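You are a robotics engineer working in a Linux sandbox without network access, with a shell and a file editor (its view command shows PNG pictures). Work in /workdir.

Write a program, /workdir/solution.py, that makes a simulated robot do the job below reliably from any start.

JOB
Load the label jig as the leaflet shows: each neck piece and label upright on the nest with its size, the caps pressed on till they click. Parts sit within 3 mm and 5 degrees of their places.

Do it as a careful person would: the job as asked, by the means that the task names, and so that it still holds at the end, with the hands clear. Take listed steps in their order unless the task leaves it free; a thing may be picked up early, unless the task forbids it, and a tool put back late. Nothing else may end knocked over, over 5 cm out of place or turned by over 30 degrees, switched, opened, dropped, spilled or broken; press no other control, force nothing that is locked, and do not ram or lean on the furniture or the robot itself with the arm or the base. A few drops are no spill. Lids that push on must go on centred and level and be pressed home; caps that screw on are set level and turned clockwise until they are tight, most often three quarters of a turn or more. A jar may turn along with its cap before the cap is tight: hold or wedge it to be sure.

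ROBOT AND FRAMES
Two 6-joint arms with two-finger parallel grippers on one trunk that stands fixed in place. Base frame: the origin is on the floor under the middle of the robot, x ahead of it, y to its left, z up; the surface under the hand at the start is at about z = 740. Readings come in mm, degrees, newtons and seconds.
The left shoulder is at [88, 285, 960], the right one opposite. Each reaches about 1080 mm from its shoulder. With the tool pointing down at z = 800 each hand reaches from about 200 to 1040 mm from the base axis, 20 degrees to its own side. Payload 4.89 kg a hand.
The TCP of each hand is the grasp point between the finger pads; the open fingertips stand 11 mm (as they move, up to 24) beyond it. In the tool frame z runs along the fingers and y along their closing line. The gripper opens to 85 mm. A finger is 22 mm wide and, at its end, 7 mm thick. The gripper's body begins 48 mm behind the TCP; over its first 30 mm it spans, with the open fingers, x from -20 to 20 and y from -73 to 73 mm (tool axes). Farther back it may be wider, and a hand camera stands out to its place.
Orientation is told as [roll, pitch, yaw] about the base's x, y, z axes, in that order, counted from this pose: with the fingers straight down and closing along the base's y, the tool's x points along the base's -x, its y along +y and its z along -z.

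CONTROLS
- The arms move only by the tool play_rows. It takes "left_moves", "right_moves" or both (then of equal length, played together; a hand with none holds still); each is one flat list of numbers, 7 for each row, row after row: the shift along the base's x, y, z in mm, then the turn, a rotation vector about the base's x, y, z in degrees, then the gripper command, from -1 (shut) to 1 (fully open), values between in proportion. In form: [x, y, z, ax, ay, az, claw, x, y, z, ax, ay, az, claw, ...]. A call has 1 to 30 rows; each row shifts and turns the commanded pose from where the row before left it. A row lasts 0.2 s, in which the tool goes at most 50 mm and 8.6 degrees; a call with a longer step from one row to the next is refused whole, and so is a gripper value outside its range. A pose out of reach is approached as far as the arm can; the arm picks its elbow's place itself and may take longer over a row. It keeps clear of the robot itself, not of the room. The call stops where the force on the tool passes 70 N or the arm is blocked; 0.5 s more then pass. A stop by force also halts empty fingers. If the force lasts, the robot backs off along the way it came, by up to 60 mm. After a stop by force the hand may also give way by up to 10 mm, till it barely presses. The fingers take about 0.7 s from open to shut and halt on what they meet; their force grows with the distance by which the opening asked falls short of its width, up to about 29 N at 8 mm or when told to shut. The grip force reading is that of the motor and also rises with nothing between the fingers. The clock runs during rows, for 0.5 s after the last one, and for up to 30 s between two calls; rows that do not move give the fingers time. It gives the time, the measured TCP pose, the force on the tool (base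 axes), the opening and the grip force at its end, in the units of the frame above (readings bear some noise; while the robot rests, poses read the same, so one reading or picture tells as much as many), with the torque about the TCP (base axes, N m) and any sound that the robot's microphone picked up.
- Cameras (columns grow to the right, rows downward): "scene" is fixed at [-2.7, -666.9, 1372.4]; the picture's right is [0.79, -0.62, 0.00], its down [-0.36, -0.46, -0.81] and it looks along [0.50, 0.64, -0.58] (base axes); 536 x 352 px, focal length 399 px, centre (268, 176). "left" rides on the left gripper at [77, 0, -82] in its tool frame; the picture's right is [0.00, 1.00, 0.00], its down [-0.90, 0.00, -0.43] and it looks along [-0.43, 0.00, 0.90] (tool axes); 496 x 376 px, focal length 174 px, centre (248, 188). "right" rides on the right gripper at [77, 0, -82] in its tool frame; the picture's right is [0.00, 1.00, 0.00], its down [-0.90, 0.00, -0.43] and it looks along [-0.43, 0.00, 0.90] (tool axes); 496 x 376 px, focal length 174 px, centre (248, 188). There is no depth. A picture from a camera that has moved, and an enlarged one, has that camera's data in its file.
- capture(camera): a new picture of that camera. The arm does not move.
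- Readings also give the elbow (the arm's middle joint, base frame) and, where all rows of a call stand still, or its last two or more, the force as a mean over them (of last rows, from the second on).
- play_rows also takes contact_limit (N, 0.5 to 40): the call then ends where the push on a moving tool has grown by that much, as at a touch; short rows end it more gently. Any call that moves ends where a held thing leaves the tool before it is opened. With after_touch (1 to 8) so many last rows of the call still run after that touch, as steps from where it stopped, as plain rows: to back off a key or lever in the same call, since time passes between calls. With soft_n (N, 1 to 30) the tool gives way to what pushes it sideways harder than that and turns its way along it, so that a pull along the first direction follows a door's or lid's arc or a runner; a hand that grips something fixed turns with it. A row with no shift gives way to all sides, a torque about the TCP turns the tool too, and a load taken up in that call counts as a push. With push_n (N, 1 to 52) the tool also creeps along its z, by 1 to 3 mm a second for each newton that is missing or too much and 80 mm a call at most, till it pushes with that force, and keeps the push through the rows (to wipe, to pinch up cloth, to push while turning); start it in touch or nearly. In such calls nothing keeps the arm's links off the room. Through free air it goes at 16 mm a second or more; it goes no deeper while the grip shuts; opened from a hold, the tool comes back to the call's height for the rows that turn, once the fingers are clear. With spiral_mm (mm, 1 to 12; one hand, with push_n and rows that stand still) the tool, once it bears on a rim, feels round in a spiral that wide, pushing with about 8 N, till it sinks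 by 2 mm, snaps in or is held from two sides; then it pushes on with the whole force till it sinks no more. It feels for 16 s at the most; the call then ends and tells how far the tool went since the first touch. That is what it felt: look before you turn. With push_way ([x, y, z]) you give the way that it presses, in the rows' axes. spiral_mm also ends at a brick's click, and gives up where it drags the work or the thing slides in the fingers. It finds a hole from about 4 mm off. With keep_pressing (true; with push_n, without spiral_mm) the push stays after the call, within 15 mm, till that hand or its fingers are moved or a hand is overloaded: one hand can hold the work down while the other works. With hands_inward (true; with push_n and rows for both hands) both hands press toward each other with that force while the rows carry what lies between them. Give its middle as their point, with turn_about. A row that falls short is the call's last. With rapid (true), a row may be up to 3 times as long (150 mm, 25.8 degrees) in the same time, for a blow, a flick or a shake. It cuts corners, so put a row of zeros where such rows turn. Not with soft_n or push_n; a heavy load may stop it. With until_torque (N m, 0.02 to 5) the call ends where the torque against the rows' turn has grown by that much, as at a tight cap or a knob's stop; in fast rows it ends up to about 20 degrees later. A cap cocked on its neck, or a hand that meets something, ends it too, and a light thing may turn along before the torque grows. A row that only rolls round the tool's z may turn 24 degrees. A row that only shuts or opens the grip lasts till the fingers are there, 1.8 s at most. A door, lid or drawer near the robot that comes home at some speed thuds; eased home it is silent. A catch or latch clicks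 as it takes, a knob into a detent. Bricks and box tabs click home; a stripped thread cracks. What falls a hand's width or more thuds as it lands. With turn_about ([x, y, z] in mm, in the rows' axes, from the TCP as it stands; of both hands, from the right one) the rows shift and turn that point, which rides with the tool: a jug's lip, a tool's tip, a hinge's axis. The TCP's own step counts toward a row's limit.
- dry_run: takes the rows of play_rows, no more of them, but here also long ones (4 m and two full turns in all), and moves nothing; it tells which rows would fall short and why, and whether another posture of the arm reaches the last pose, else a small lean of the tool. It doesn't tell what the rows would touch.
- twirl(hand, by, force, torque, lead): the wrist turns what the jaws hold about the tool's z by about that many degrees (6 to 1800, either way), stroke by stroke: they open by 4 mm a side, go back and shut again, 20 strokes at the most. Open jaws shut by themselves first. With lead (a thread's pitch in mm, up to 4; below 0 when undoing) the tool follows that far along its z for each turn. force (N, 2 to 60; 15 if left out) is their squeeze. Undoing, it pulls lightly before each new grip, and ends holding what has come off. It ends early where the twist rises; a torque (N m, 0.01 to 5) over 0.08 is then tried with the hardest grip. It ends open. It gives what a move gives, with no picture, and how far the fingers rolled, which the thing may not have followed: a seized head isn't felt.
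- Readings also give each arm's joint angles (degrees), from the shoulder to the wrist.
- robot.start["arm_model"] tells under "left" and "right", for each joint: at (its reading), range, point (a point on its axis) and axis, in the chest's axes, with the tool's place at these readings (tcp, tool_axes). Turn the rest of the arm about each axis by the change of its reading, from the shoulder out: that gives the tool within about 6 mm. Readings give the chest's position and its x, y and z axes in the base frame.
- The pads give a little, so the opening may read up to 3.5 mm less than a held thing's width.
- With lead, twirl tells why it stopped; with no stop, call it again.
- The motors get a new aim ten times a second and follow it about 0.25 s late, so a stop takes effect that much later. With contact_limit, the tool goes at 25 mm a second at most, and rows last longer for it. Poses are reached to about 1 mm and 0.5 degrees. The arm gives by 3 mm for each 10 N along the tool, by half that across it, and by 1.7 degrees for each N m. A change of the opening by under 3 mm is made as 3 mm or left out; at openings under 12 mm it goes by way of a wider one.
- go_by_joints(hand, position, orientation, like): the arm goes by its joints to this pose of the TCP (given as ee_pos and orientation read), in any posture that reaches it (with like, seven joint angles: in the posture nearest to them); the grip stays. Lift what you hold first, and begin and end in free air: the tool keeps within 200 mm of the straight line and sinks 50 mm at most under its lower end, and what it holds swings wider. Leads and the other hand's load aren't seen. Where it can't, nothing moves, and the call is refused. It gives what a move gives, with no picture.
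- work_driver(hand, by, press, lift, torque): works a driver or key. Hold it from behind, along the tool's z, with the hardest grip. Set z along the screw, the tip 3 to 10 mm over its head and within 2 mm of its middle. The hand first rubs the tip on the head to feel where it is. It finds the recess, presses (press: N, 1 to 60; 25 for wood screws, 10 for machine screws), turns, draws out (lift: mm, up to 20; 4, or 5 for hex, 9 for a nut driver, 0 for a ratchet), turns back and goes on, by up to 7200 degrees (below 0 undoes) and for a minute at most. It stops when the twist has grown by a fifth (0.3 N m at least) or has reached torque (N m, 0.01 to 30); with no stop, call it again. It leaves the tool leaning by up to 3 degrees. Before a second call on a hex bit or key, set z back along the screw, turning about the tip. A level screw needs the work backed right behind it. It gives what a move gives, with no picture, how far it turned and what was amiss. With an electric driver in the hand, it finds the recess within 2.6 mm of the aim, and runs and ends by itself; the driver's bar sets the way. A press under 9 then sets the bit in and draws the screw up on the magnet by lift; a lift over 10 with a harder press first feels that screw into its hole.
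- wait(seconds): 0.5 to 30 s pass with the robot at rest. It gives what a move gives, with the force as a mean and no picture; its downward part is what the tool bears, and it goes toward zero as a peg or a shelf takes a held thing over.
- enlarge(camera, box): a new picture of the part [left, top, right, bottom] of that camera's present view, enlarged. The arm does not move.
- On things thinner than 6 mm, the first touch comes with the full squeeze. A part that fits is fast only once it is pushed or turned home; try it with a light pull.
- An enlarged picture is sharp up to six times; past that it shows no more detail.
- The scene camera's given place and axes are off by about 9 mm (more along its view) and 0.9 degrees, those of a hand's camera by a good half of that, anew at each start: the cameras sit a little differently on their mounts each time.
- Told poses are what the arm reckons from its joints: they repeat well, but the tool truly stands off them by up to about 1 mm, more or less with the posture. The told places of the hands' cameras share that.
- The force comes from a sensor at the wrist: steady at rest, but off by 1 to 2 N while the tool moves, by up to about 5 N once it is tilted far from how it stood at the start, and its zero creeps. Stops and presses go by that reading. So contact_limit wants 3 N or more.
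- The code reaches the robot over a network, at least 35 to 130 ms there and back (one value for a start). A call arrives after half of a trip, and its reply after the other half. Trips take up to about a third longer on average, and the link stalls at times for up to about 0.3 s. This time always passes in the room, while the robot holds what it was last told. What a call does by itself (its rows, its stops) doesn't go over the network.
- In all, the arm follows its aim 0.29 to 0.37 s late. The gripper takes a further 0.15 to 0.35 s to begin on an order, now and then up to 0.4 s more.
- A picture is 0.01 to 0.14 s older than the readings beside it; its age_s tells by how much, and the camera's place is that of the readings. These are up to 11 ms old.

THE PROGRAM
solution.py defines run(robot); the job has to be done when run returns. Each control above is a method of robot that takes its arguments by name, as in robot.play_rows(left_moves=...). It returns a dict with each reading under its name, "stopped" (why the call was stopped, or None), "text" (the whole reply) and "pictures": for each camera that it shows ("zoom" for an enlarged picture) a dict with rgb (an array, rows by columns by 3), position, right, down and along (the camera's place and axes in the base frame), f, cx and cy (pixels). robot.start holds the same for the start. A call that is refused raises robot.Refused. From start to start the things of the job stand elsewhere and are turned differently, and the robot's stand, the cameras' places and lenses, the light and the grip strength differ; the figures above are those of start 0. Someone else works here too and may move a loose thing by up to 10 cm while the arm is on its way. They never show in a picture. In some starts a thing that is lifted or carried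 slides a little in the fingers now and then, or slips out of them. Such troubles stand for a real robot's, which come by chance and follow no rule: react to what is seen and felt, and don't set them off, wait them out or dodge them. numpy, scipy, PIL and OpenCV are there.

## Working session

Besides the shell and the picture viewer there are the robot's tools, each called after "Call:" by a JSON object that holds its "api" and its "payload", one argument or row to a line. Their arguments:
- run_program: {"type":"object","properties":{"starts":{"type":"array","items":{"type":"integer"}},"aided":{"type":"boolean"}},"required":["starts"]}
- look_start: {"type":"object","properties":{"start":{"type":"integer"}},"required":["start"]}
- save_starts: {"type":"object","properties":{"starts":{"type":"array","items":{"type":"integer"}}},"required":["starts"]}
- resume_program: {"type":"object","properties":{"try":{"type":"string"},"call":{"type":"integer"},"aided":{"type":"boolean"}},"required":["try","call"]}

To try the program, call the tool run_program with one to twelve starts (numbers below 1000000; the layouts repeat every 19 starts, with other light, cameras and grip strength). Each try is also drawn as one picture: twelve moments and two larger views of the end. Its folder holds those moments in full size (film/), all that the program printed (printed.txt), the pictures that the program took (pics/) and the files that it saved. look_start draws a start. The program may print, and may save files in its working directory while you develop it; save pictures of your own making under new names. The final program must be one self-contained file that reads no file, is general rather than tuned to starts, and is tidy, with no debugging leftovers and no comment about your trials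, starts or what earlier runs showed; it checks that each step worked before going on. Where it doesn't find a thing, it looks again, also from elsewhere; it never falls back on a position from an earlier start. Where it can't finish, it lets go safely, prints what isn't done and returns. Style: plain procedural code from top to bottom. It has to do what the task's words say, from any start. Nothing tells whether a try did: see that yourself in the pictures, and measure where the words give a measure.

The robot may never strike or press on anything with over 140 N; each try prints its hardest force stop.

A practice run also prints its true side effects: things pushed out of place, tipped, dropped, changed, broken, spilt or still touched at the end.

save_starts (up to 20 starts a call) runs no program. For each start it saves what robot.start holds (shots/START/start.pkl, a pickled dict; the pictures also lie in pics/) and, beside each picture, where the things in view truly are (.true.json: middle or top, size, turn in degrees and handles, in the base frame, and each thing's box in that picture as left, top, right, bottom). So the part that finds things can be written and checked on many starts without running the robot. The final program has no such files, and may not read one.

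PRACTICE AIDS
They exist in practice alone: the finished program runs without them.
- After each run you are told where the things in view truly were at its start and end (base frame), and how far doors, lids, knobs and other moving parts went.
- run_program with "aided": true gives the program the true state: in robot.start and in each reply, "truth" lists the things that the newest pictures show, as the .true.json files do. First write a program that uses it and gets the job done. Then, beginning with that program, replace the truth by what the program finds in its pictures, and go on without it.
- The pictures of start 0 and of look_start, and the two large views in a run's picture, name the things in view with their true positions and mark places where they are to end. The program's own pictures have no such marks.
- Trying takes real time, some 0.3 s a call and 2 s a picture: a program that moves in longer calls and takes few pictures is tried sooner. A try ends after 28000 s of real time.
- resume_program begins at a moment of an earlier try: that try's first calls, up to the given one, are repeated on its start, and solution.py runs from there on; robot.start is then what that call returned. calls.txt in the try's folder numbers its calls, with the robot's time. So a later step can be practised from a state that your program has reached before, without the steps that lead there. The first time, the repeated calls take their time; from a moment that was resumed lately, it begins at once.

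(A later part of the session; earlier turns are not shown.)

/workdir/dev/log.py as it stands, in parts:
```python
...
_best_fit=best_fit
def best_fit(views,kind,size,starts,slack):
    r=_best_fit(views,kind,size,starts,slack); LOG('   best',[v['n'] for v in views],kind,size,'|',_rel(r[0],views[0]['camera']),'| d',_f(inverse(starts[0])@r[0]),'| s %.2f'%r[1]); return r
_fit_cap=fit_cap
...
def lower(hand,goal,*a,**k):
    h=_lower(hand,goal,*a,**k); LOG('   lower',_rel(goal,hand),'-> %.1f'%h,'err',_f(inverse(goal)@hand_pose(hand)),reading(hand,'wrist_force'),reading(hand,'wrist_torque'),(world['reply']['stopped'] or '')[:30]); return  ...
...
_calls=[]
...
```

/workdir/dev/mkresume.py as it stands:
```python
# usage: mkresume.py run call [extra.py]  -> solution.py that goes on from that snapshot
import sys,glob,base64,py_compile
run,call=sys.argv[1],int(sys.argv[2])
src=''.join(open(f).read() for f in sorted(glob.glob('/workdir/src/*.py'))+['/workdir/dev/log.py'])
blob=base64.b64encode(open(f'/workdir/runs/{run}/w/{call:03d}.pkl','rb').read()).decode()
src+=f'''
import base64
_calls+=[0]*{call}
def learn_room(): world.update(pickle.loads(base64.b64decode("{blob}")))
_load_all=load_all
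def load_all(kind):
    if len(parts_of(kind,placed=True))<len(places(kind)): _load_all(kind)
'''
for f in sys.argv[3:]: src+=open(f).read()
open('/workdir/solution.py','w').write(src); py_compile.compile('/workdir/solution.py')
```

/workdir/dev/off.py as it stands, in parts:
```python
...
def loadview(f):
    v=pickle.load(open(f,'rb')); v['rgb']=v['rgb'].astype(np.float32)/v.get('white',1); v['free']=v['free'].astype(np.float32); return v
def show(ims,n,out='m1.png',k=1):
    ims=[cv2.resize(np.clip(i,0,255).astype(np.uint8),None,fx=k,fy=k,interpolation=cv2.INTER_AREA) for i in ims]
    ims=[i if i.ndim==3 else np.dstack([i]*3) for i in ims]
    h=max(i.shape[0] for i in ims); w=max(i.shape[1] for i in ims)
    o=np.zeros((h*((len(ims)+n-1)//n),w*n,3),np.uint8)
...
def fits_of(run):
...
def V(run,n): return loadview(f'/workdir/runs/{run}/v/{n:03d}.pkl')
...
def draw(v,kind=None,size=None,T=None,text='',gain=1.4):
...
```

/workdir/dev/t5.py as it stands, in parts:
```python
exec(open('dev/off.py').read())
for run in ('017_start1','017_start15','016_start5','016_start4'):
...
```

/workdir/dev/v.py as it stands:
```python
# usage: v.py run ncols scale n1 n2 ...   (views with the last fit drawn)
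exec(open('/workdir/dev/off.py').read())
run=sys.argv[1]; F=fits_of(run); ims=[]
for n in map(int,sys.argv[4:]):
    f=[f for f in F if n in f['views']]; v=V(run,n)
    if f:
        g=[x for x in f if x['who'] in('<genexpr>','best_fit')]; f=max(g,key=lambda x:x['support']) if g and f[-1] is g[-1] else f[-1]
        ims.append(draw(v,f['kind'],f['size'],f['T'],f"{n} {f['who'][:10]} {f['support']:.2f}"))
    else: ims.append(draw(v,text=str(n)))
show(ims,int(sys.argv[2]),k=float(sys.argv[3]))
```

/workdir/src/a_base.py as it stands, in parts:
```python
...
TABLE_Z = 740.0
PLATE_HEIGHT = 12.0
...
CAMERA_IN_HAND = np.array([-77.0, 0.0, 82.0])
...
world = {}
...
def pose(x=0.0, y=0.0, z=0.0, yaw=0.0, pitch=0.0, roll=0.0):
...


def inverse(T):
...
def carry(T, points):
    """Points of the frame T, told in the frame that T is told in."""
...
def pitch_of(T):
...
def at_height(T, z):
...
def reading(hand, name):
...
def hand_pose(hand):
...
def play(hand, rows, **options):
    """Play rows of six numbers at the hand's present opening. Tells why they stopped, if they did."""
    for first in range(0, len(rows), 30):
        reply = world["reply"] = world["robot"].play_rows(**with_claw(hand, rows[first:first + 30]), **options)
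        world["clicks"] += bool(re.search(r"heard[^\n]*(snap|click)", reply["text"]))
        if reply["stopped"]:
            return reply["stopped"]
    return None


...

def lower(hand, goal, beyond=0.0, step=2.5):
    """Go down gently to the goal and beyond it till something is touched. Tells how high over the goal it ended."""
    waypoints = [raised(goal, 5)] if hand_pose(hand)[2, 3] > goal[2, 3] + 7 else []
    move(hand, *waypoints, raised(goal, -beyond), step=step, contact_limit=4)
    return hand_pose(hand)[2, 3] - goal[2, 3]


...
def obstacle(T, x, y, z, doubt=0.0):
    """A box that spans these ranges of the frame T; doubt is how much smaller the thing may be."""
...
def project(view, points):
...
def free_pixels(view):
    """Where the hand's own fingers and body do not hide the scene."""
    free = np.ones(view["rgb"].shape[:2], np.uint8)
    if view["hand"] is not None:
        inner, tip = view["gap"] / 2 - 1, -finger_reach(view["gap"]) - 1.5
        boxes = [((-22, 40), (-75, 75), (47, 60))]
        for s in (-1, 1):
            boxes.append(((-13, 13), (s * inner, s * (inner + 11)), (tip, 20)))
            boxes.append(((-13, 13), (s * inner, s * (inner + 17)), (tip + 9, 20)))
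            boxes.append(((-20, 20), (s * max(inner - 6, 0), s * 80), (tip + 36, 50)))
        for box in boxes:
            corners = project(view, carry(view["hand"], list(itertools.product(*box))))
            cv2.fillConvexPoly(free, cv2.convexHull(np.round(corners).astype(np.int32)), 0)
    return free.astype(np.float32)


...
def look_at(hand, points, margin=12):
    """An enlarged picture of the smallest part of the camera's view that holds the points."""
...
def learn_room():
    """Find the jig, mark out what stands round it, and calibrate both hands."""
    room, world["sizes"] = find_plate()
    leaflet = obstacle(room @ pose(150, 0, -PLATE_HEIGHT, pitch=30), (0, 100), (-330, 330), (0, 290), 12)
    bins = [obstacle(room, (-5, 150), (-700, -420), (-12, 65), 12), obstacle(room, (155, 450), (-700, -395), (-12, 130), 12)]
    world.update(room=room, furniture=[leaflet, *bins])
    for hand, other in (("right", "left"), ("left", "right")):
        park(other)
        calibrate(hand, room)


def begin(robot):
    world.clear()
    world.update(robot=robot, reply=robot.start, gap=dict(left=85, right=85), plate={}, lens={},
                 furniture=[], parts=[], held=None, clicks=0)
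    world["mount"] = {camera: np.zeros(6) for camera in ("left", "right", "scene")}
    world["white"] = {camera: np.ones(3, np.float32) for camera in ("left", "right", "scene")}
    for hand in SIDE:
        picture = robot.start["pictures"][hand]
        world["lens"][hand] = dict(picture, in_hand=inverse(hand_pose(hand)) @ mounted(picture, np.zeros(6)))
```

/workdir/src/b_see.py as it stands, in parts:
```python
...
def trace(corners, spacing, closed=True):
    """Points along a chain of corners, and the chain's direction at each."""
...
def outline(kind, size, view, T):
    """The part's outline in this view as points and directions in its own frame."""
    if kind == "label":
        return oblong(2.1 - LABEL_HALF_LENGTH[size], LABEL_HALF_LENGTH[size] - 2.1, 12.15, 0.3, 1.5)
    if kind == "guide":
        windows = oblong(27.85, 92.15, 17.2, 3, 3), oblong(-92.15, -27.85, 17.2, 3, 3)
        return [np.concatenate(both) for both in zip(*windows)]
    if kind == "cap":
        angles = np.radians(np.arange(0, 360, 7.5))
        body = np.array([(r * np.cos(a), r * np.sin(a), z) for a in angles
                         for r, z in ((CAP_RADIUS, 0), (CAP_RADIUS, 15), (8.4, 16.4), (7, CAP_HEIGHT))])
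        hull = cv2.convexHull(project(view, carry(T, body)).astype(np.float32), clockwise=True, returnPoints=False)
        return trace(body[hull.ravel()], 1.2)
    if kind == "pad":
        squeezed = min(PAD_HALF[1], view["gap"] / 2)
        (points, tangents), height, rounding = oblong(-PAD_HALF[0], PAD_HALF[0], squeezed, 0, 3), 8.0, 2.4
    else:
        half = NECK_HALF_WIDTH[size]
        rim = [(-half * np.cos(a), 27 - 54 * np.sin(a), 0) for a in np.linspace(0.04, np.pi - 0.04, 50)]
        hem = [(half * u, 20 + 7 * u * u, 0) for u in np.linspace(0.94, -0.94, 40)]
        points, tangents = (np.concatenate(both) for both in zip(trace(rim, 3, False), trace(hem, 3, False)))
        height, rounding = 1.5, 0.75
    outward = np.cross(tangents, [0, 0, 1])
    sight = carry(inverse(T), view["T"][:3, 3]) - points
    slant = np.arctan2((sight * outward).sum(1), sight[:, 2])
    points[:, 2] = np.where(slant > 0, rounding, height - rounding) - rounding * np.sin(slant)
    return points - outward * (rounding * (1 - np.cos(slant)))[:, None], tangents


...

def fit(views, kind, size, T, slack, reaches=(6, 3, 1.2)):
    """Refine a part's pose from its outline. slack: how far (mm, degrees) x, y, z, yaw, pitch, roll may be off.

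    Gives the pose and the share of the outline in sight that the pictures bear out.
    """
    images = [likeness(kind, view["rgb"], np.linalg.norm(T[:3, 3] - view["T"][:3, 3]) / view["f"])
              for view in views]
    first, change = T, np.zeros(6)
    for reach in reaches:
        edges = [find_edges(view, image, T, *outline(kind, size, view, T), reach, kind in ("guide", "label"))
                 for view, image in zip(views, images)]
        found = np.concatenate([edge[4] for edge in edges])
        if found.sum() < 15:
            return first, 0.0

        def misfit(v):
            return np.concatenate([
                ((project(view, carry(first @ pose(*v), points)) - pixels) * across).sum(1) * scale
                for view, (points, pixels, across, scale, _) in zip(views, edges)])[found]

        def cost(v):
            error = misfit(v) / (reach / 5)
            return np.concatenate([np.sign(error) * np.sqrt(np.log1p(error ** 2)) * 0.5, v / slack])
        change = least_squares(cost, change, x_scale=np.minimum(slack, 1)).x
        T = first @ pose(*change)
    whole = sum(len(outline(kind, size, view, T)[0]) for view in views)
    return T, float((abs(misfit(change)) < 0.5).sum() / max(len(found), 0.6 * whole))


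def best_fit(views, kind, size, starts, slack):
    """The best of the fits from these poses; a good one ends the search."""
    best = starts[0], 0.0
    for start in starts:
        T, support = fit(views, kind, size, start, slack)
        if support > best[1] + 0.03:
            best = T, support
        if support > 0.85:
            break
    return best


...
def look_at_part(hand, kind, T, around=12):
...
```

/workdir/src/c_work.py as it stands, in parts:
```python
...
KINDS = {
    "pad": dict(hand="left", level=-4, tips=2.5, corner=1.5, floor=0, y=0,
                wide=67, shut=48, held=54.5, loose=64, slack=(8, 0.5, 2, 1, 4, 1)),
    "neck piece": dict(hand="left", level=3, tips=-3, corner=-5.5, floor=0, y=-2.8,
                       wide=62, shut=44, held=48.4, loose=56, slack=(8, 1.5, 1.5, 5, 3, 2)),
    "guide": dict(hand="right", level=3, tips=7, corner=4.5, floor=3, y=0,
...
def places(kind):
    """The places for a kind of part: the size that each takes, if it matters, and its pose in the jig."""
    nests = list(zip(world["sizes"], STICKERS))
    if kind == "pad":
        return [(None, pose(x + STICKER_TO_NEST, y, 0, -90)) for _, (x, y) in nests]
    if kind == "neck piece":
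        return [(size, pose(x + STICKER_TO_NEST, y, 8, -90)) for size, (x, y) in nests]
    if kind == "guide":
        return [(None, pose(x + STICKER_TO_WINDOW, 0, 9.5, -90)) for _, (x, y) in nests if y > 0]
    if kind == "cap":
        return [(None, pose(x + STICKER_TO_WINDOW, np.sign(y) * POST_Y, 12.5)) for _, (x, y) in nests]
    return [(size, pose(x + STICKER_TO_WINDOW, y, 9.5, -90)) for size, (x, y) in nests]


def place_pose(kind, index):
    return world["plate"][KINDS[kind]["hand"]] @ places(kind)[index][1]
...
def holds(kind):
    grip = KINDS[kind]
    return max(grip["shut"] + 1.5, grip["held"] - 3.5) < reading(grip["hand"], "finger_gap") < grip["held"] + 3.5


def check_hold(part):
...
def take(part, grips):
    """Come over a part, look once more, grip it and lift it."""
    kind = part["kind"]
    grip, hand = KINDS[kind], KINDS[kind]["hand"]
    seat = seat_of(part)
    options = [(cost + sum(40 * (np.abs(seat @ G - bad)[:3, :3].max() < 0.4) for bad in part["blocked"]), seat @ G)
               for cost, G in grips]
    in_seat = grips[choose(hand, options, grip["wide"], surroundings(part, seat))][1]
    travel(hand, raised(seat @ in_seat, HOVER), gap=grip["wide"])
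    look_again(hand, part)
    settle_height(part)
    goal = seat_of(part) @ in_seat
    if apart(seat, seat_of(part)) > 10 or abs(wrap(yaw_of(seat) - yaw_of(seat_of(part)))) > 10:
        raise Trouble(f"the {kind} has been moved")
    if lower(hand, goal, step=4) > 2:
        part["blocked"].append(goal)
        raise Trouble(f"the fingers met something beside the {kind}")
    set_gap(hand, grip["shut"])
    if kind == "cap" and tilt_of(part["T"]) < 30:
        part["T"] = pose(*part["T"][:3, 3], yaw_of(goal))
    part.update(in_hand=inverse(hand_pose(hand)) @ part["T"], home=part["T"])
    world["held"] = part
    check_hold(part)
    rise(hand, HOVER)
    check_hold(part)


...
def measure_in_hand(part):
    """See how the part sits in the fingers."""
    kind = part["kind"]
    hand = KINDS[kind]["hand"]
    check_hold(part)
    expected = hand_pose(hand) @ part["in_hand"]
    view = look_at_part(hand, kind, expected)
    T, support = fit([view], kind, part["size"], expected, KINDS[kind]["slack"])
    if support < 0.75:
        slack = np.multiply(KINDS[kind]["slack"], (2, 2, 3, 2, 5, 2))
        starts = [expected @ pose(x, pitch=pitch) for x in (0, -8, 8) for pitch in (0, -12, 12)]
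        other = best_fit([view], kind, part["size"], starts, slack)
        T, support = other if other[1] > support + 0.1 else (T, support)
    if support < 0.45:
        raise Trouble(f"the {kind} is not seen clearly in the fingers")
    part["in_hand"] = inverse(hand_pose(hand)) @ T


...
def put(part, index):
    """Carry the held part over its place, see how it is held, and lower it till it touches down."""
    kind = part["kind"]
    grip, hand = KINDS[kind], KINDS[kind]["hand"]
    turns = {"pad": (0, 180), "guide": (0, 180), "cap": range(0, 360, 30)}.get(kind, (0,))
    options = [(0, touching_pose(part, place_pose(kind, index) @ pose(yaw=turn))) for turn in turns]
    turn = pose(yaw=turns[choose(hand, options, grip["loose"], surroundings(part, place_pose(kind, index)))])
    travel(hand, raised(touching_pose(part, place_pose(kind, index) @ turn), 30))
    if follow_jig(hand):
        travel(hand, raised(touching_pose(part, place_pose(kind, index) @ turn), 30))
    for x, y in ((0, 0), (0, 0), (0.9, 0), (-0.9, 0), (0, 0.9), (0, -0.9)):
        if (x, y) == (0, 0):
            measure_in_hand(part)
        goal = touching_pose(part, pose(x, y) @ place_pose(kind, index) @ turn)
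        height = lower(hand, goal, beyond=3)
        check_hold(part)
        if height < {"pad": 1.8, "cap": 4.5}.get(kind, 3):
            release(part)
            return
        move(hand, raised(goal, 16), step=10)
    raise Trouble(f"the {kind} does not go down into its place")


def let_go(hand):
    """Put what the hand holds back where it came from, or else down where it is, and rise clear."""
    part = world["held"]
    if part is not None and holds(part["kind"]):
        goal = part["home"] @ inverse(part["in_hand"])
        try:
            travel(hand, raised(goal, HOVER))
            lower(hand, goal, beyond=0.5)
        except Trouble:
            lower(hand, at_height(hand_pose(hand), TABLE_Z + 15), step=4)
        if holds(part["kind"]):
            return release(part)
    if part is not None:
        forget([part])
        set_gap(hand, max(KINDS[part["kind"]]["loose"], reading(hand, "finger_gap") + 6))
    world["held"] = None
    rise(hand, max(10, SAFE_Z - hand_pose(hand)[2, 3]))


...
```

```bash
cd /workdir && python3 dev/v.py 018_start15 3 1 109 127 136 104 128 130 86 87 82; sed -n '/^ 514.2 let_go/,$p' runs/018_start15/log.txt | cut -c1-170 | grep -v "sticker\|best" | head -70
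```

```text
 514.2 let_go right call 540
 517.9    play {} stopped in row 13 (right hand): the held thing left the tool; the commanded pose is now the measured one [] [282.2, -264.6, 821.7] [0.3, -1.2, 0.3]
 520.7    lower -164.1 -264.6 2.1 -14.4 -0.2 -0.1 -> 33.4 err 0.7 0.2 33.4 -0.0 -0.1 0.0 [0.0, -0.3, 1.5] [0.05, 0.0, 0.03] stopped in row 11 (right hand)
 522.2    gap 26 25.9 0.0
 523.8 == load_one cap call 545
 523.8 examine_cap ('cap', None) call 545
 530.1    cap [137, 138, 139] -6.6 -354.2 -4.8 -0.0 -0.1 -0.2 tilt 0 s 0.79 bore 0.20 -0.02
 530.1 take ('cap', None) call 557
 533.6    fit look_again [140] cap None | -6.3 -354.0 -5.0 -0.0 0.2 -0.4 | d 0.3 0.2 -0.2 -0.0 0.2 -0.1 | s 0.82
 536.9    lower -6.3 -353.9 29.0 -0.0 -0.0 0.0 -> 0.1 err 0.2 1.1 0.1 -0.1 0.3 0.2 [0.1, -0.6, 0.4] [0.07, 0.01, 0.02] 
 538.4    gap 0 17.0 24.8
 539.8 put ('cap', None) 0 call 564
 543.4    fit measure_in_hand [142] cap None | 50.9 122.9 42.5 -0.1 0.1 -0.3 | d 0.0 0.0 -0.0 -0.0 0.0 0.0 | s 0.00
 543.4 TROUBLE put the cap is not seen clearly in the fingers
 543.4 let_go right call 569
 552.0    lower -6.1 -352.9 29.0 -0.1 0.3 0.2 -> 0.3 err 0.1 0.0 0.3 0.0 -0.0 -0.3 [0.2, -0.3, 0.2] [0.04, 0.02, 0.01] 
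 553.5    gap 26 25.9 0.0
 554.9 == load_one cap call 574
 554.9 examine_cap ('cap', None) call 574
 563.0    cap [143, 144, 145] 143.4 -268.9 -2.9 180.0 85.1 0.2 tilt 95 s 0.88 bore 0.80 0.20
 563.0 take ('cap', None) call 610
 563.0 TROUBLE take the right hand finds no way to [ 598. -269.  774.]
 563.0 let_go right call 610
 565.0 == load_one cap call 611
 565.0 examine_cap ('cap', None) call 611
 571.3    cap [146, 147, 148] -6.7 -353.6 -4.8 -0.0 -0.1 -0.3 tilt 0 s 0.80 bore 0.20 -0.03
 571.3 take ('cap', None) call 623
 574.7    fit look_again [149] cap None | -6.3 -353.8 -5.0 -0.0 0.0 -0.5 | d 0.4 -0.3 -0.2 -0.0 0.2 -0.1 | s 0.80
 578.0    lower -6.3 -353.8 29.0 -0.0 -0.0 0.0 -> 0.0 err 0.7 0.0 0.0 -0.1 -0.3 0.2 [0.2, -0.5, 0.2] [0.06, 0.02, 0.0] 
 579.5    gap 0 17.0 24.2
 580.8 put ('cap', None) 0 call 630
 584.5    fit measure_in_hand [151] cap None | 50.8 123.5 42.5 -0.0 0.0 -0.3 | d 0.0 0.0 0.0 -0.0 0.0 0.0 | s 0.00
 584.5 TROUBLE put the cap is not seen clearly in the fingers
 584.5 let_go right call 635
 593.2    lower -5.6 -353.6 28.9 -0.1 -0.3 0.2 -> 0.1 err -0.1 -0.1 0.1 0.0 -0.1 0.1 [0.7, -0.6, -0.3] [0.09, 0.09, 0.02] stopped in row 19 (right hand)
 594.7    gap 26 25.9 0.0
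 596.0 == load_one cap call 640
 596.0 examine_cap ('cap', None) call 640
 604.0    cap [152, 153, 154] 143.3 -268.9 -3.1 180.0 85.6 0.2 tilt 94 s 0.90 bore 0.82 0.20
 604.0 take ('cap', None) call 676
 604.0 TROUBLE take the right hand finds no way to [ 598. -268.  774.]
 604.0 let_go right call 676
 606.2 == load_one cap call 677
 606.2 examine_cap ('cap', None) call 677
 612.2    cap [155, 156, 157] -6.9 -354.0 -4.7 -0.0 -0.2 -0.2 tilt 0 s 0.79 bore 0.20 -0.03
 612.2 take ('cap', None) call 689
 615.6    fit look_again [158] cap None | -6.6 -354.2 -4.9 -0.0 0.0 -0.4 | d 0.2 -0.2 -0.2 -0.0 0.2 -0.1 | s 0.80
 618.8    lower -6.6 -354.1 29.0 -0.0 -0.0 0.0 -> -0.5 err 0.7 -0.1 -0.5 -0.1 0.1 0.2 [0.5, 0.0, -0.3] [0.01, 0.07, 0.01] 
 620.4    gap 0 17.0 25.3
 621.7 put ('cap', None) 0 call 696
 625.4    fit measure_in_hand [160] cap None | 51.3 124.8 43.2 -0.0 -0.0 0.1 | d -0.0 0.0 0.0 0.0 -0.0 -0.0 | s 0.00
 625.4 TROUBLE put the cap is not seen clearly in the fingers
 625.4 let_go right call 701
 633.8    lower -5.9 -354.2 28.5 -0.1 0.1 0.2 -> 0.0 err -0.1 0.3 -0.0 0.0 -0.0 0.0 [-0.1, -0.2, -0.6] [0.02, -0.02, 0.02] stopped in row 18 (right hand)
 635.3    gap 26 25.9 0.1
 636.6 == load_one cap call 706
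 636.6 examine_cap ('cap', None) call 706
 644.8    cap [161, 162, 163] 143.3 -268.9 -3.1 180.0 84.7 0.2 tilt 95 s 0.93 bore 0.81 0.20
 644.8 take ('cap', None) call 742
 644.8 TROUBLE take the right hand finds no way to [ 598. -268.  773.]
 644.8 let_go right call 742
 649.3 end {'right': (array([-2. ,  1.8,  3.5,  0.3,  0.1,  0.6]), '446.3 0.0 752.9 0.0 -0.0 0.0'), 'left': (array([-0.9,  4.5,  8.5,  0.1,  0.7, -0.3]), '444.8 0.6 752.1
```

View /workdir/m1.png

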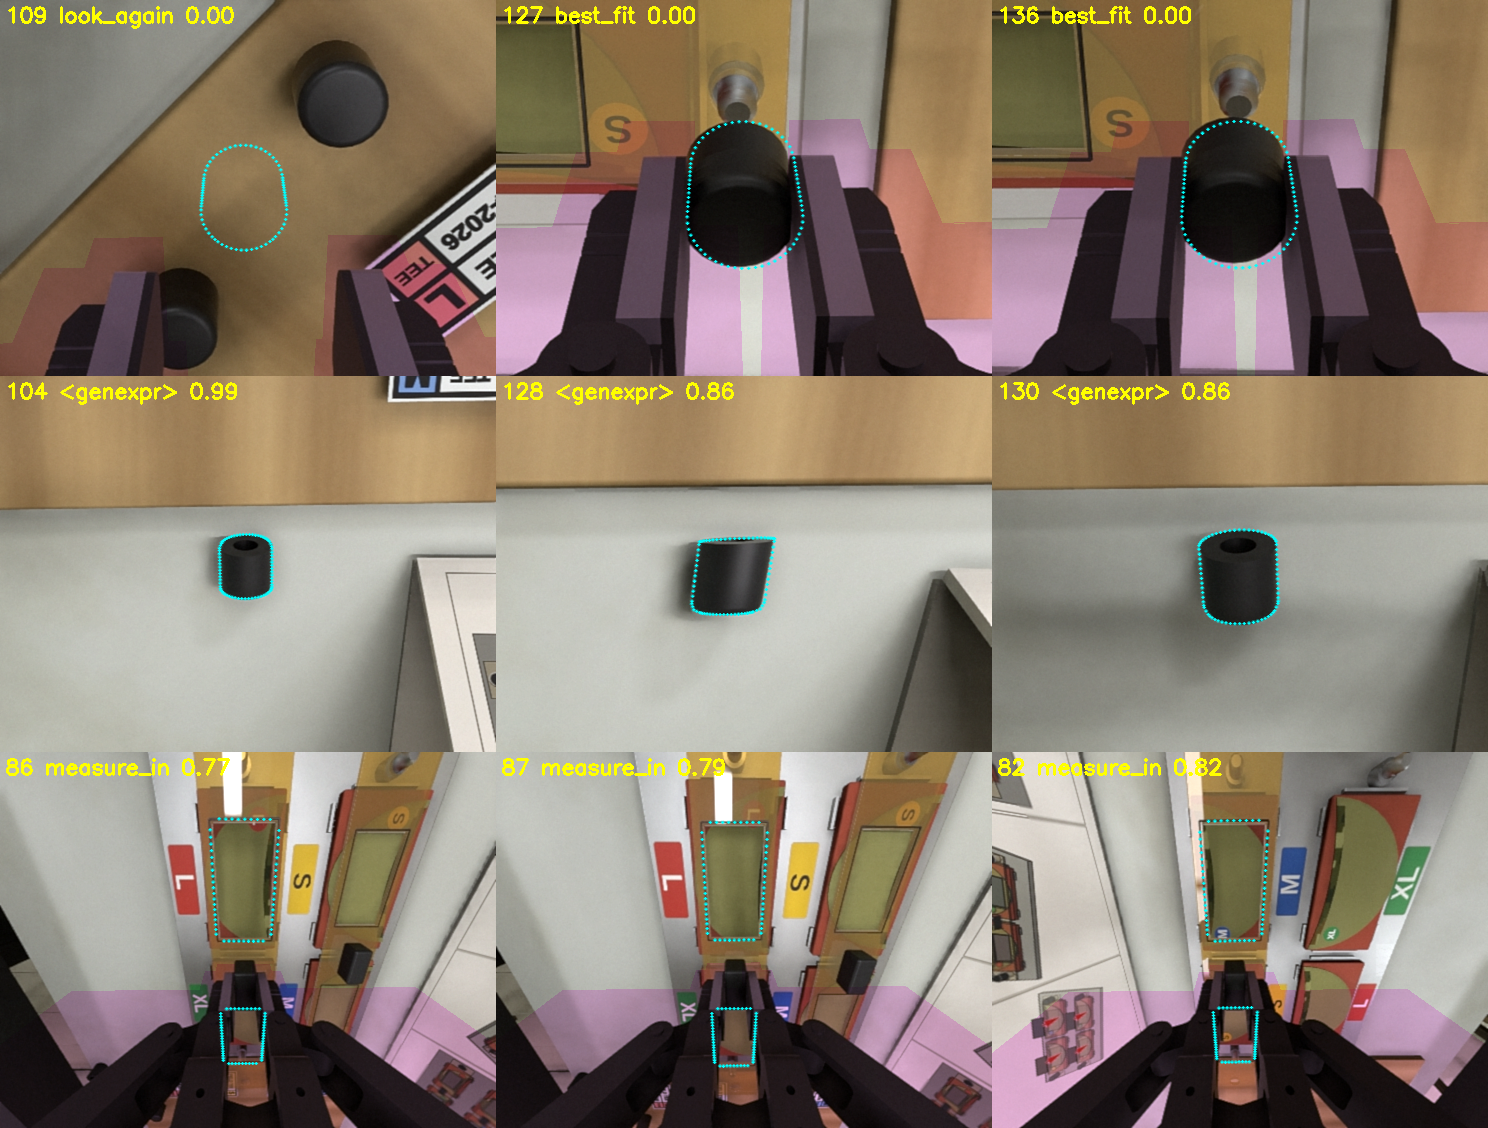

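```bash
cd /workdir && python3 - <<'EOF'
exec(open('dev/off.py').read())
import os
ims=[]
best=[]
for run in ('018_start15','018_start1'):
  for f in sorted(glob.glob(f'runs/{run}/v/*.pkl')):
    v=loadview(f)
    if v['plate'] is None: continue
    for x in (51,-39):
      for y in (124,-124):
        p=carry(v['plate'],[x,y,12]); px=project(v,p); d=np.linalg.norm(v['T'][:3,3]-p)
        if 40<px[0]<456 and 40<px[1]<336 and v['free'][int(px[1]),int(px[0])]>.5:
            el=np.degrees(np.arcsin((v['T'][2,3]-p[2])/d))
            best.append((d/v['f'],el,f,px))
best.sort(key=lambda b:b[0]*(1 if b[1]<55 else 2.5))
for g,el,f,px in best[:18]:
    v=loadview(f); h=int(20/g)
    im=cv2.getRectSubPix(np.clip(v['rgb']*1.2,0,255).astype(np.uint8),(2*h,2*h),(float(px[0]),float(px[1])))
    im=cv2.resize(im,(240,240),interpolation=cv2.INTER_CUBIC); cv2.putText(im,f'{f[-7:-4]} {el:.0f} {g:.2f}',(3,14),0,.5,(255,255,0),1); ims.append(im)
show(ims,6)
EOF
```

```text
(no output)
```

View /workdir/m1.png

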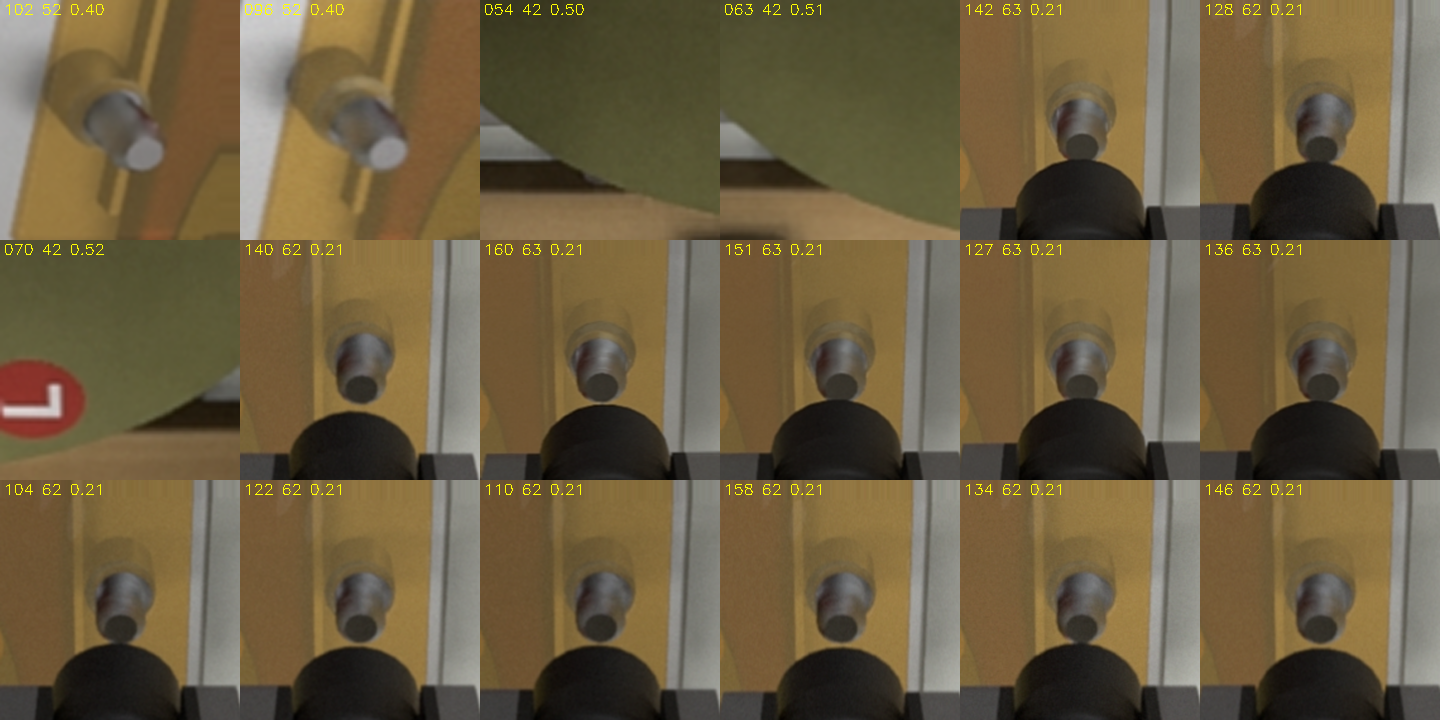

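```bash
cd /workdir && python3 - <<'EOF'
p='src/a_base.py'; s=open(p).read()
s=s.replace("(s * max(inner - 6, 0), s * 80)","(s * 0.85 * inner, s * 80)")
s=s.replace("""        if reply["stopped"]:
            return reply["stopped"]
""","""        if reply["stopped"]:
            world["slipped"] |= "left the tool" in reply["stopped"]
            return reply["stopped"]
""")
s=s.replace("""def lower(hand, goal, beyond=0.0, step=2.5):""","""def lower(hand, goal, beyond=0.0, step=2.5, force=4):""")
s=s.replace("step=step, contact_limit=4)","step=step, contact_limit=force)")
s=s.replace("held=None, clicks=0)","held=None, slipped=False, clicks=0)")
s=s.replace("""    leaflet = obstacle(room @ pose(150, 0, -PLATE_HEIGHT, pitch=30), (0, 100), (-330, 330), (0, 290), 12)
""","""    stand = room @ pose(150, 0, -PLATE_HEIGHT, pitch=30)
    leaflet = [obstacle(stand, (0, 100), (-330, 330), (0, 70), 32), obstacle(stand, (0, 100), (-330, 330), (70, 290), 12)]
""")
s=s.replace("furniture=[leaflet, *bins]","furniture=leaflet + bins")
open(p,'w').write(s)

p='src/b_see.py'; s=open(p).read()
s=s.replace("""def fit(views, kind, size, T, slack, reaches=(6, 3, 1.2)):""","""def fit(views, kind, size, T, slack, in_sight=0.6):""")
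s=s.replace("for reach in reaches:","for reach in (6, 3, 1.2):")
s=s.replace("max(len(found), 0.6 * whole)","max(len(found), in_sight * whole)")
s=s.replace("def best_fit(views, kind, size, starts, slack):","def best_fit(views, kind, size, starts, slack, in_sight=0.6):")
s=s.replace("T, support = fit(views, kind, size, start, slack)","T, support = fit(views, kind, size, start, slack, in_sight)")
s=s.replace("return trace(body[hull.ravel()], 1.2)","return trace(body[hull.ravel()], 0.7)")
open(p,'w').write(s)
p='dev/log.py'; s=open(p).read()
s=s.replace("def best_fit(views,kind,size,starts,slack):\n    r=_best_fit(views,kind,size,starts,slack)","def best_fit(views,kind,size,starts,slack,*a):\n    r=_best_fit(views,kind,size,starts,slack,*a)")
open(p,'w').write(s)
EOF
cat > dev/t5.py <<'EOF'
exec(open('dev/off.py').read())
ims=[]
for run in ('018_start1','018_start15'):
    for f in fits_of(run):
        if f['kind']=='cap' and f['who']=='measure_in_hand':
            v=V(run,f['views'][0]); v['free']=free_pixels(v); o=''
            for x in (0,-3,3):
                T,s=fit([v],'cap',None,f['T0']@pose(x),f['slack'],0.2); d=inverse(f['T0'])@T
                o+=' | %4.1f %4.1f %4.1f p%4.1f s%.2f'%(*d[:3,3],pitch_of(d),s)
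                if x==0: ims.append(draw(v,'cap',None,T))
            print(run,f['views'][0],v['gap'],o)
show(ims[::2][:8],4,k=.75)
EOF
python3 dev/t5.py
```

```text
018_start1 104 17.3  |  0.8 -1.2 -1.7 p-0.8 s0.94 |  0.7 -1.2 -1.6 p-0.8 s0.94 |  0.9 -1.2 -1.8 p-0.8 s0.94
018_start1 110 17.3  |  0.7 -1.2 -1.6 p-0.9 s1.00 |  0.6 -1.2 -1.5 p-0.9 s1.00 |  0.7 -1.2 -1.7 p-0.8 s1.00
018_start1 116 17.6  |  0.2 -0.5 -1.1 p-0.8 s0.98 |  0.2 -0.5 -1.0 p-0.8 s0.98 |  0.3 -0.5 -1.2 p-0.7 s0.98
018_start1 122 17.6  |  0.9 -1.3 -1.7 p-0.8 s1.00 |  0.9 -1.3 -1.7 p-0.8 s1.00 |  1.0 -1.3 -1.8 p-0.7 s1.00
018_start1 128 17.3  |  0.8 -1.2 -1.5 p-0.7 s0.90 |  0.7 -1.1 -1.3 p-0.7 s0.90 |  0.8 -1.2 -1.5 p-0.7 s0.90
018_start1 134 17.3  |  0.3 -0.9 -1.2 p-0.7 s0.94 |  0.3 -0.9 -1.1 p-0.8 s0.94 |  0.4 -0.9 -1.3 p-0.7 s0.94
018_start1 140 17.6  |  1.0 -1.2 -1.3 p-0.5 s1.00 |  1.0 -1.2 -1.2 p-0.6 s1.00 |  1.1 -1.2 -1.3 p-0.4 s1.00
018_start1 146 17.6  |  0.6 -0.9 -0.9 p-0.5 s1.00 |  0.6 -0.9 -0.8 p-0.5 s1.00 |  0.7 -0.9 -0.9 p-0.4 s1.00
018_start1 152 17.3  |  1.0 -1.2 -1.6 p-0.7 s0.94 |  1.0 -1.2 -1.6 p-0.8 s0.96 |  1.1 -1.1 -1.7 p-0.6 s0.94
018_start1 158 17.3  |  0.6 -0.7 -1.1 p-0.7 s1.00 |  0.6 -0.7 -1.1 p-0.8 s1.00 |  0.6 -0.7 -1.2 p-0.6 s1.00
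018_start15 127 17.0  |  0.5 -0.7 -0.9 p-0.4 s0.88 |  0.4 -0.7 -0.8 p-0.4 s0.88 |  0.5 -0.7 -1.0 p-0.3 s0.88
018_start15 136 17.0  | -0.2 -0.6 -0.8 p-0.3 s0.92 | -0.3 -0.6 -0.8 p-0.4 s0.91 | -0.2 -0.6 -0.9 p-0.3 s0.92
018_start15 142 17.0  |  0.1  0.4 -0.9 p-0.7 s0.88 |  0.0  0.4 -0.8 p-0.7 s0.88 |  0.1  0.4 -0.9 p-0.6 s0.88
018_start15 151 17.0  | -0.0 -0.5 -0.5 p-0.2 s0.92 | -0.1 -0.5 -0.5 p-0.3 s0.92 |  0.0 -0.5 -0.6 p-0.1 s0.92
018_start15 160 17.0  |  0.4 -0.6 -1.2 p-0.7 s1.00 |  0.4 -0.6 -1.2 p-0.8 s1.00 |  0.5 -0.6 -1.3 p-0.7 s1.00
```

View /workdir/m1.png

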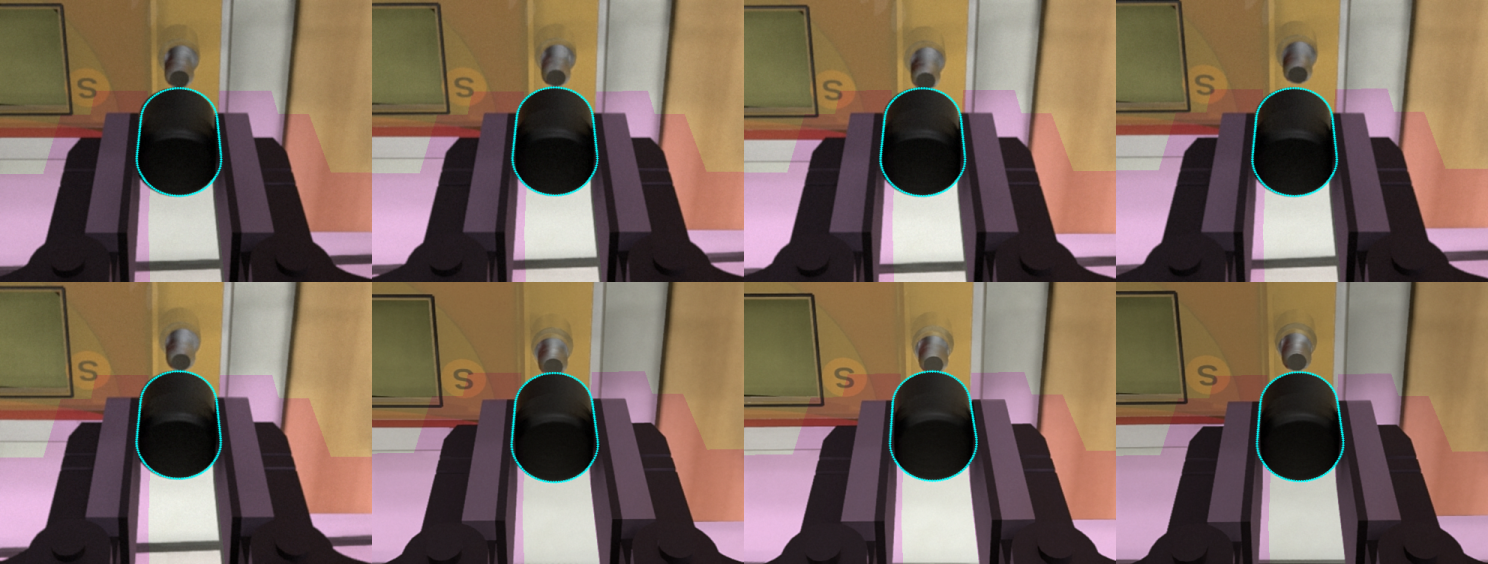

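```bash
cd /workdir && python3 - <<'EOF'
p='src/c_work.py'; s=open(p).read()
s=s.replace("""    view = look_at_part(hand, kind, expected)
    T, support = fit([view], kind, part["size"], expected, KINDS[kind]["slack"])
""","""    if kind == "guide":
        near = np.sign(carry(inverse(part["in_hand"]), CAMERA_IN_HAND)[0])
        view = look_at(hand, carry(expected, list(itertools.product((near * 15, near * 105), (-28, 28), [3]))))
    else:
        view = look_at_part(hand, kind, expected)
    in_sight = 0.2 if kind == "cap" else 0.45
    T, support = fit([view], kind, part["size"], expected, KINDS[kind]["slack"], in_sight)
""")
s=s.replace("""other = best_fit([view], kind, part["size"], starts, slack)""","""other = best_fit([view], kind, part["size"], starts, slack, in_sight)""")
s=s.replace("""        height = lower(hand, goal, beyond=3)
""","""        height = lower(hand, goal, beyond=4, force=10 if kind in ("guide", "cap") else 4)
""")
s=s.replace("""    grip = KINDS[kind]
    return max(grip["shut"] + 1.5, grip["held"] - 3.5) < reading(grip["hand"], "finger_gap") < grip["held"] + 3.5
""","""    grip = KINDS[kind]
    gap = reading(grip["hand"], "finger_gap")
    return not world["slipped"] and max(grip["shut"] + 1.5, grip["held"] - 3.5) < gap < grip["held"] + 3.5
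""")
s=s.replace("""    world["held"] = part
""","""    world.update(held=part, slipped=False)
""")
s=s.replace("""        except Trouble:
            lower(hand, at_height(hand_pose(hand), TABLE_Z + 15), step=4)
""","""        except Trouble:
            if holds(part["kind"]):
                lower(hand, at_height(hand_pose(hand), TABLE_Z + 15), step=4)
""")
open(p,'w').write(s)
EOF
grep -n "load_one cap" runs/018_start1/log.txt | head -2; python3 dev/mkresume.py 018_start1 $(grep -m1 "load_one cap" runs/018_start1/log.txt | awk '{print $NF}')
```

```text
174: 321.0 == load_one cap call 290
205: 360.3 == load_one cap call 336
```

Call:
{"api": "resume_program", "payload": {
  "try": "018_start1",
  "call": 290
}}

```text
start 1: the program crashed; ended at 321 s after 0 calls; force stops 0; side effects: none; picture: runs/019_start1/film.png
truly, at the start (base frame, mm): label jig plate middle [545.0, -150.0, 757.0], turned -90.0 degrees; silicone pad middle [468.0, 214.0, 752.0], turned -90.0 degrees; small neck piece middle [635.0, 77.0, 756.0], turned -90.0 degrees; small neck label middle [485.0, -347.0, 755.0], turned -90.0 degrees; silicone pad middle [468.0, 76.0, 752.0], turned -90.0 degrees; medium neck piece middle [552.0, 77.0, 756.0], turned -90.0 degrees; medium neck label middle [625.0, -347.0, 755.0], turned -90.0 degrees; silicone pad middle [361.0, 249.0, 752.0], turned -87.0 degrees; large neck piece middle [635.0, 213.0, 756.0], turned -90.0 degrees; large neck label middle [415.0, -347.0, 755.0], turned -90.0 degrees; silicone pad middle [380.0, 27.0, 752.0], turned 114.0 degrees; extra large neck piece middle [552.0, 213.0, 756.0], turned -90.0 degrees; extra large neck label middle [555.0, -347.0, 755.0], turned -90.0 degrees; window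 guide middle [502.0, -464.0, 765.0], turned 177.0 degrees; window guide middle [510.0, -550.0, 765.0], turned 0.0 degrees; clamp cap middle [607.0, -411.0, 756.0], turned -18.0 degrees
truly, at the end (base frame, mm): label jig plate middle [545.0, -150.0, 757.0], turned -90.0 degrees; silicone pad middle [507.0, -90.0, 756.0], turned -90.0 degrees; small neck piece middle [596.0, -90.0, 761.0], turned -90.0 degrees; small neck label middle [485.0, -347.0, 755.0], turned -90.0 degrees; silicone pad middle [597.0, -89.0, 756.0], turned -90.0 degrees; medium neck piece middle [597.0, -210.0, 761.0], turned -90.0 degrees; medium neck label middle [625.0, -347.0, 755.0], turned -90.0 degrees; silicone pad middle [507.0, -210.0, 756.0], turned -90.0 degrees; large neck piece middle [507.0, -90.0, 761.0], turned -90.0 degrees; large neck label middle [415.0, -347.0, 755.0], turned -90.0 degrees; silicone pad middle [597.0, -210.0, 756.0], turned 90.0 degrees; extra large neck piece middle [507.0, -210.0, 761.0], turned -90.0 degrees; extra large neck label middle [555.0, -347.0, 755.0], turned -90.0 degrees; window guide middle [596.0, -149.0, 772.0], turned 90.0 degrees; window guide middle [506.0, -149.0, 772.0], turned -90.0 degrees; clamp cap middle [607.0, -411.0, 756.0], turned -18.0 degrees
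Traceback (most recent call last):
  File "solution.py", line 1302, in run
    _run(_Spy(robot)); LOG('end',{h:(np.round(world['mount'][h],1),_f(world['plate'][h])) for h in world['plate']})
    ~~~~^^^^^^^^^^^^^
  File "solution.py", line 1226, in run
    begin(robot)
    ~~~~~^^^^^^^
  File "solution.py", line 500, in begin
    picture = robot.start["pictures"][hand]
              ~~~~~~~~~~~~~~~~~~~~~~~^^^^^^
KeyError: 'left'
```

```bash
cd /workdir && python3 - <<'EOF'
p='dev/mkresume.py'; s=open(p).read()
s=s.replace("_load_all=load_all","def begin(robot): world.update(robot=robot,reply=robot.wait(seconds=0.5),slipped=False); _calls.pop() if 0 else 0\n_load_all=load_all")
open(p,'w').write(s)
EOF
python3 dev/mkresume.py 018_start1 290
```

```text
(no output)
```

Call:
{"api": "resume_program", "payload": {
  "try": "018_start1",
  "call": 290
}}

```text
start 1: the program ran to its end; ended at 581 s after 250 calls; force stops 0; side effects: none; picture: runs/020_start1/film.png
truly, at the start (base frame, mm): label jig plate middle [545.0, -150.0, 757.0], turned -90.0 degrees; silicone pad middle [468.0, 214.0, 752.0], turned -90.0 degrees; small neck piece middle [635.0, 77.0, 756.0], turned -90.0 degrees; small neck label middle [485.0, -347.0, 755.0], turned -90.0 degrees; silicone pad middle [468.0, 76.0, 752.0], turned -90.0 degrees; medium neck piece middle [552.0, 77.0, 756.0], turned -90.0 degrees; medium neck label middle [625.0, -347.0, 755.0], turned -90.0 degrees; silicone pad middle [361.0, 249.0, 752.0], turned -87.0 degrees; large neck piece middle [635.0, 213.0, 756.0], turned -90.0 degrees; large neck label middle [415.0, -347.0, 755.0], turned -90.0 degrees; silicone pad middle [380.0, 27.0, 752.0], turned 114.0 degrees; extra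 large neck piece middle [552.0, 213.0, 756.0], turned -90.0 degrees; extra large neck label middle [555.0, -347.0, 755.0], turned -90.0 degrees; window guide middle [502.0, -464.0, 765.0], turned 177.0 degrees; window guide middle [510.0, -550.0, 765.0], turned 0.0 degrees; clamp cap middle [607.0, -411.0, 756.0], turned -18.0 degrees
truly, at the end (base frame, mm): label jig plate middle [545.0, -150.0, 757.0], turned -90.0 degrees; silicone pad middle [507.0, -90.0, 756.0], turned -90.0 degrees; small neck piece middle [596.0, -90.0, 761.0], turned -90.0 degrees; small neck label middle [596.0, -91.0, 762.0], turned -90.0 degrees; silicone pad middle [598.0, -89.0, 756.0], turned -90.0 degrees; medium neck piece middle [597.0, -210.0, 761.0], turned -90.0 degrees; medium neck label middle [597.0, -210.0, 762.0], turned -90.0 degrees; silicone pad middle [507.0, -210.0, 756.0], turned -90.0 degrees; large neck piece middle [507.0, -90.0, 761.0], turned -90.0 degrees; large neck label middle [506.0, -90.0, 762.0], turned -90.0 degrees; silicone pad middle [597.0, -210.0, 756.0], turned 90.0 degrees; extra large neck piece middle [507.0, -210.0, 761.0], turned -90.0 degrees; extra large neck label middle [505.0, -210.0, 762.0], turned -90.0 degrees; window guide middle [596.0, -149.0, 772.0], turned 90.0 degrees; window guide middle [506.0, -149.0, 772.0], turned -90.0 degrees; clamp cap middle [596.0, -274.0, 773.0], turned -18.0 degrees
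The jig is loaded.
```

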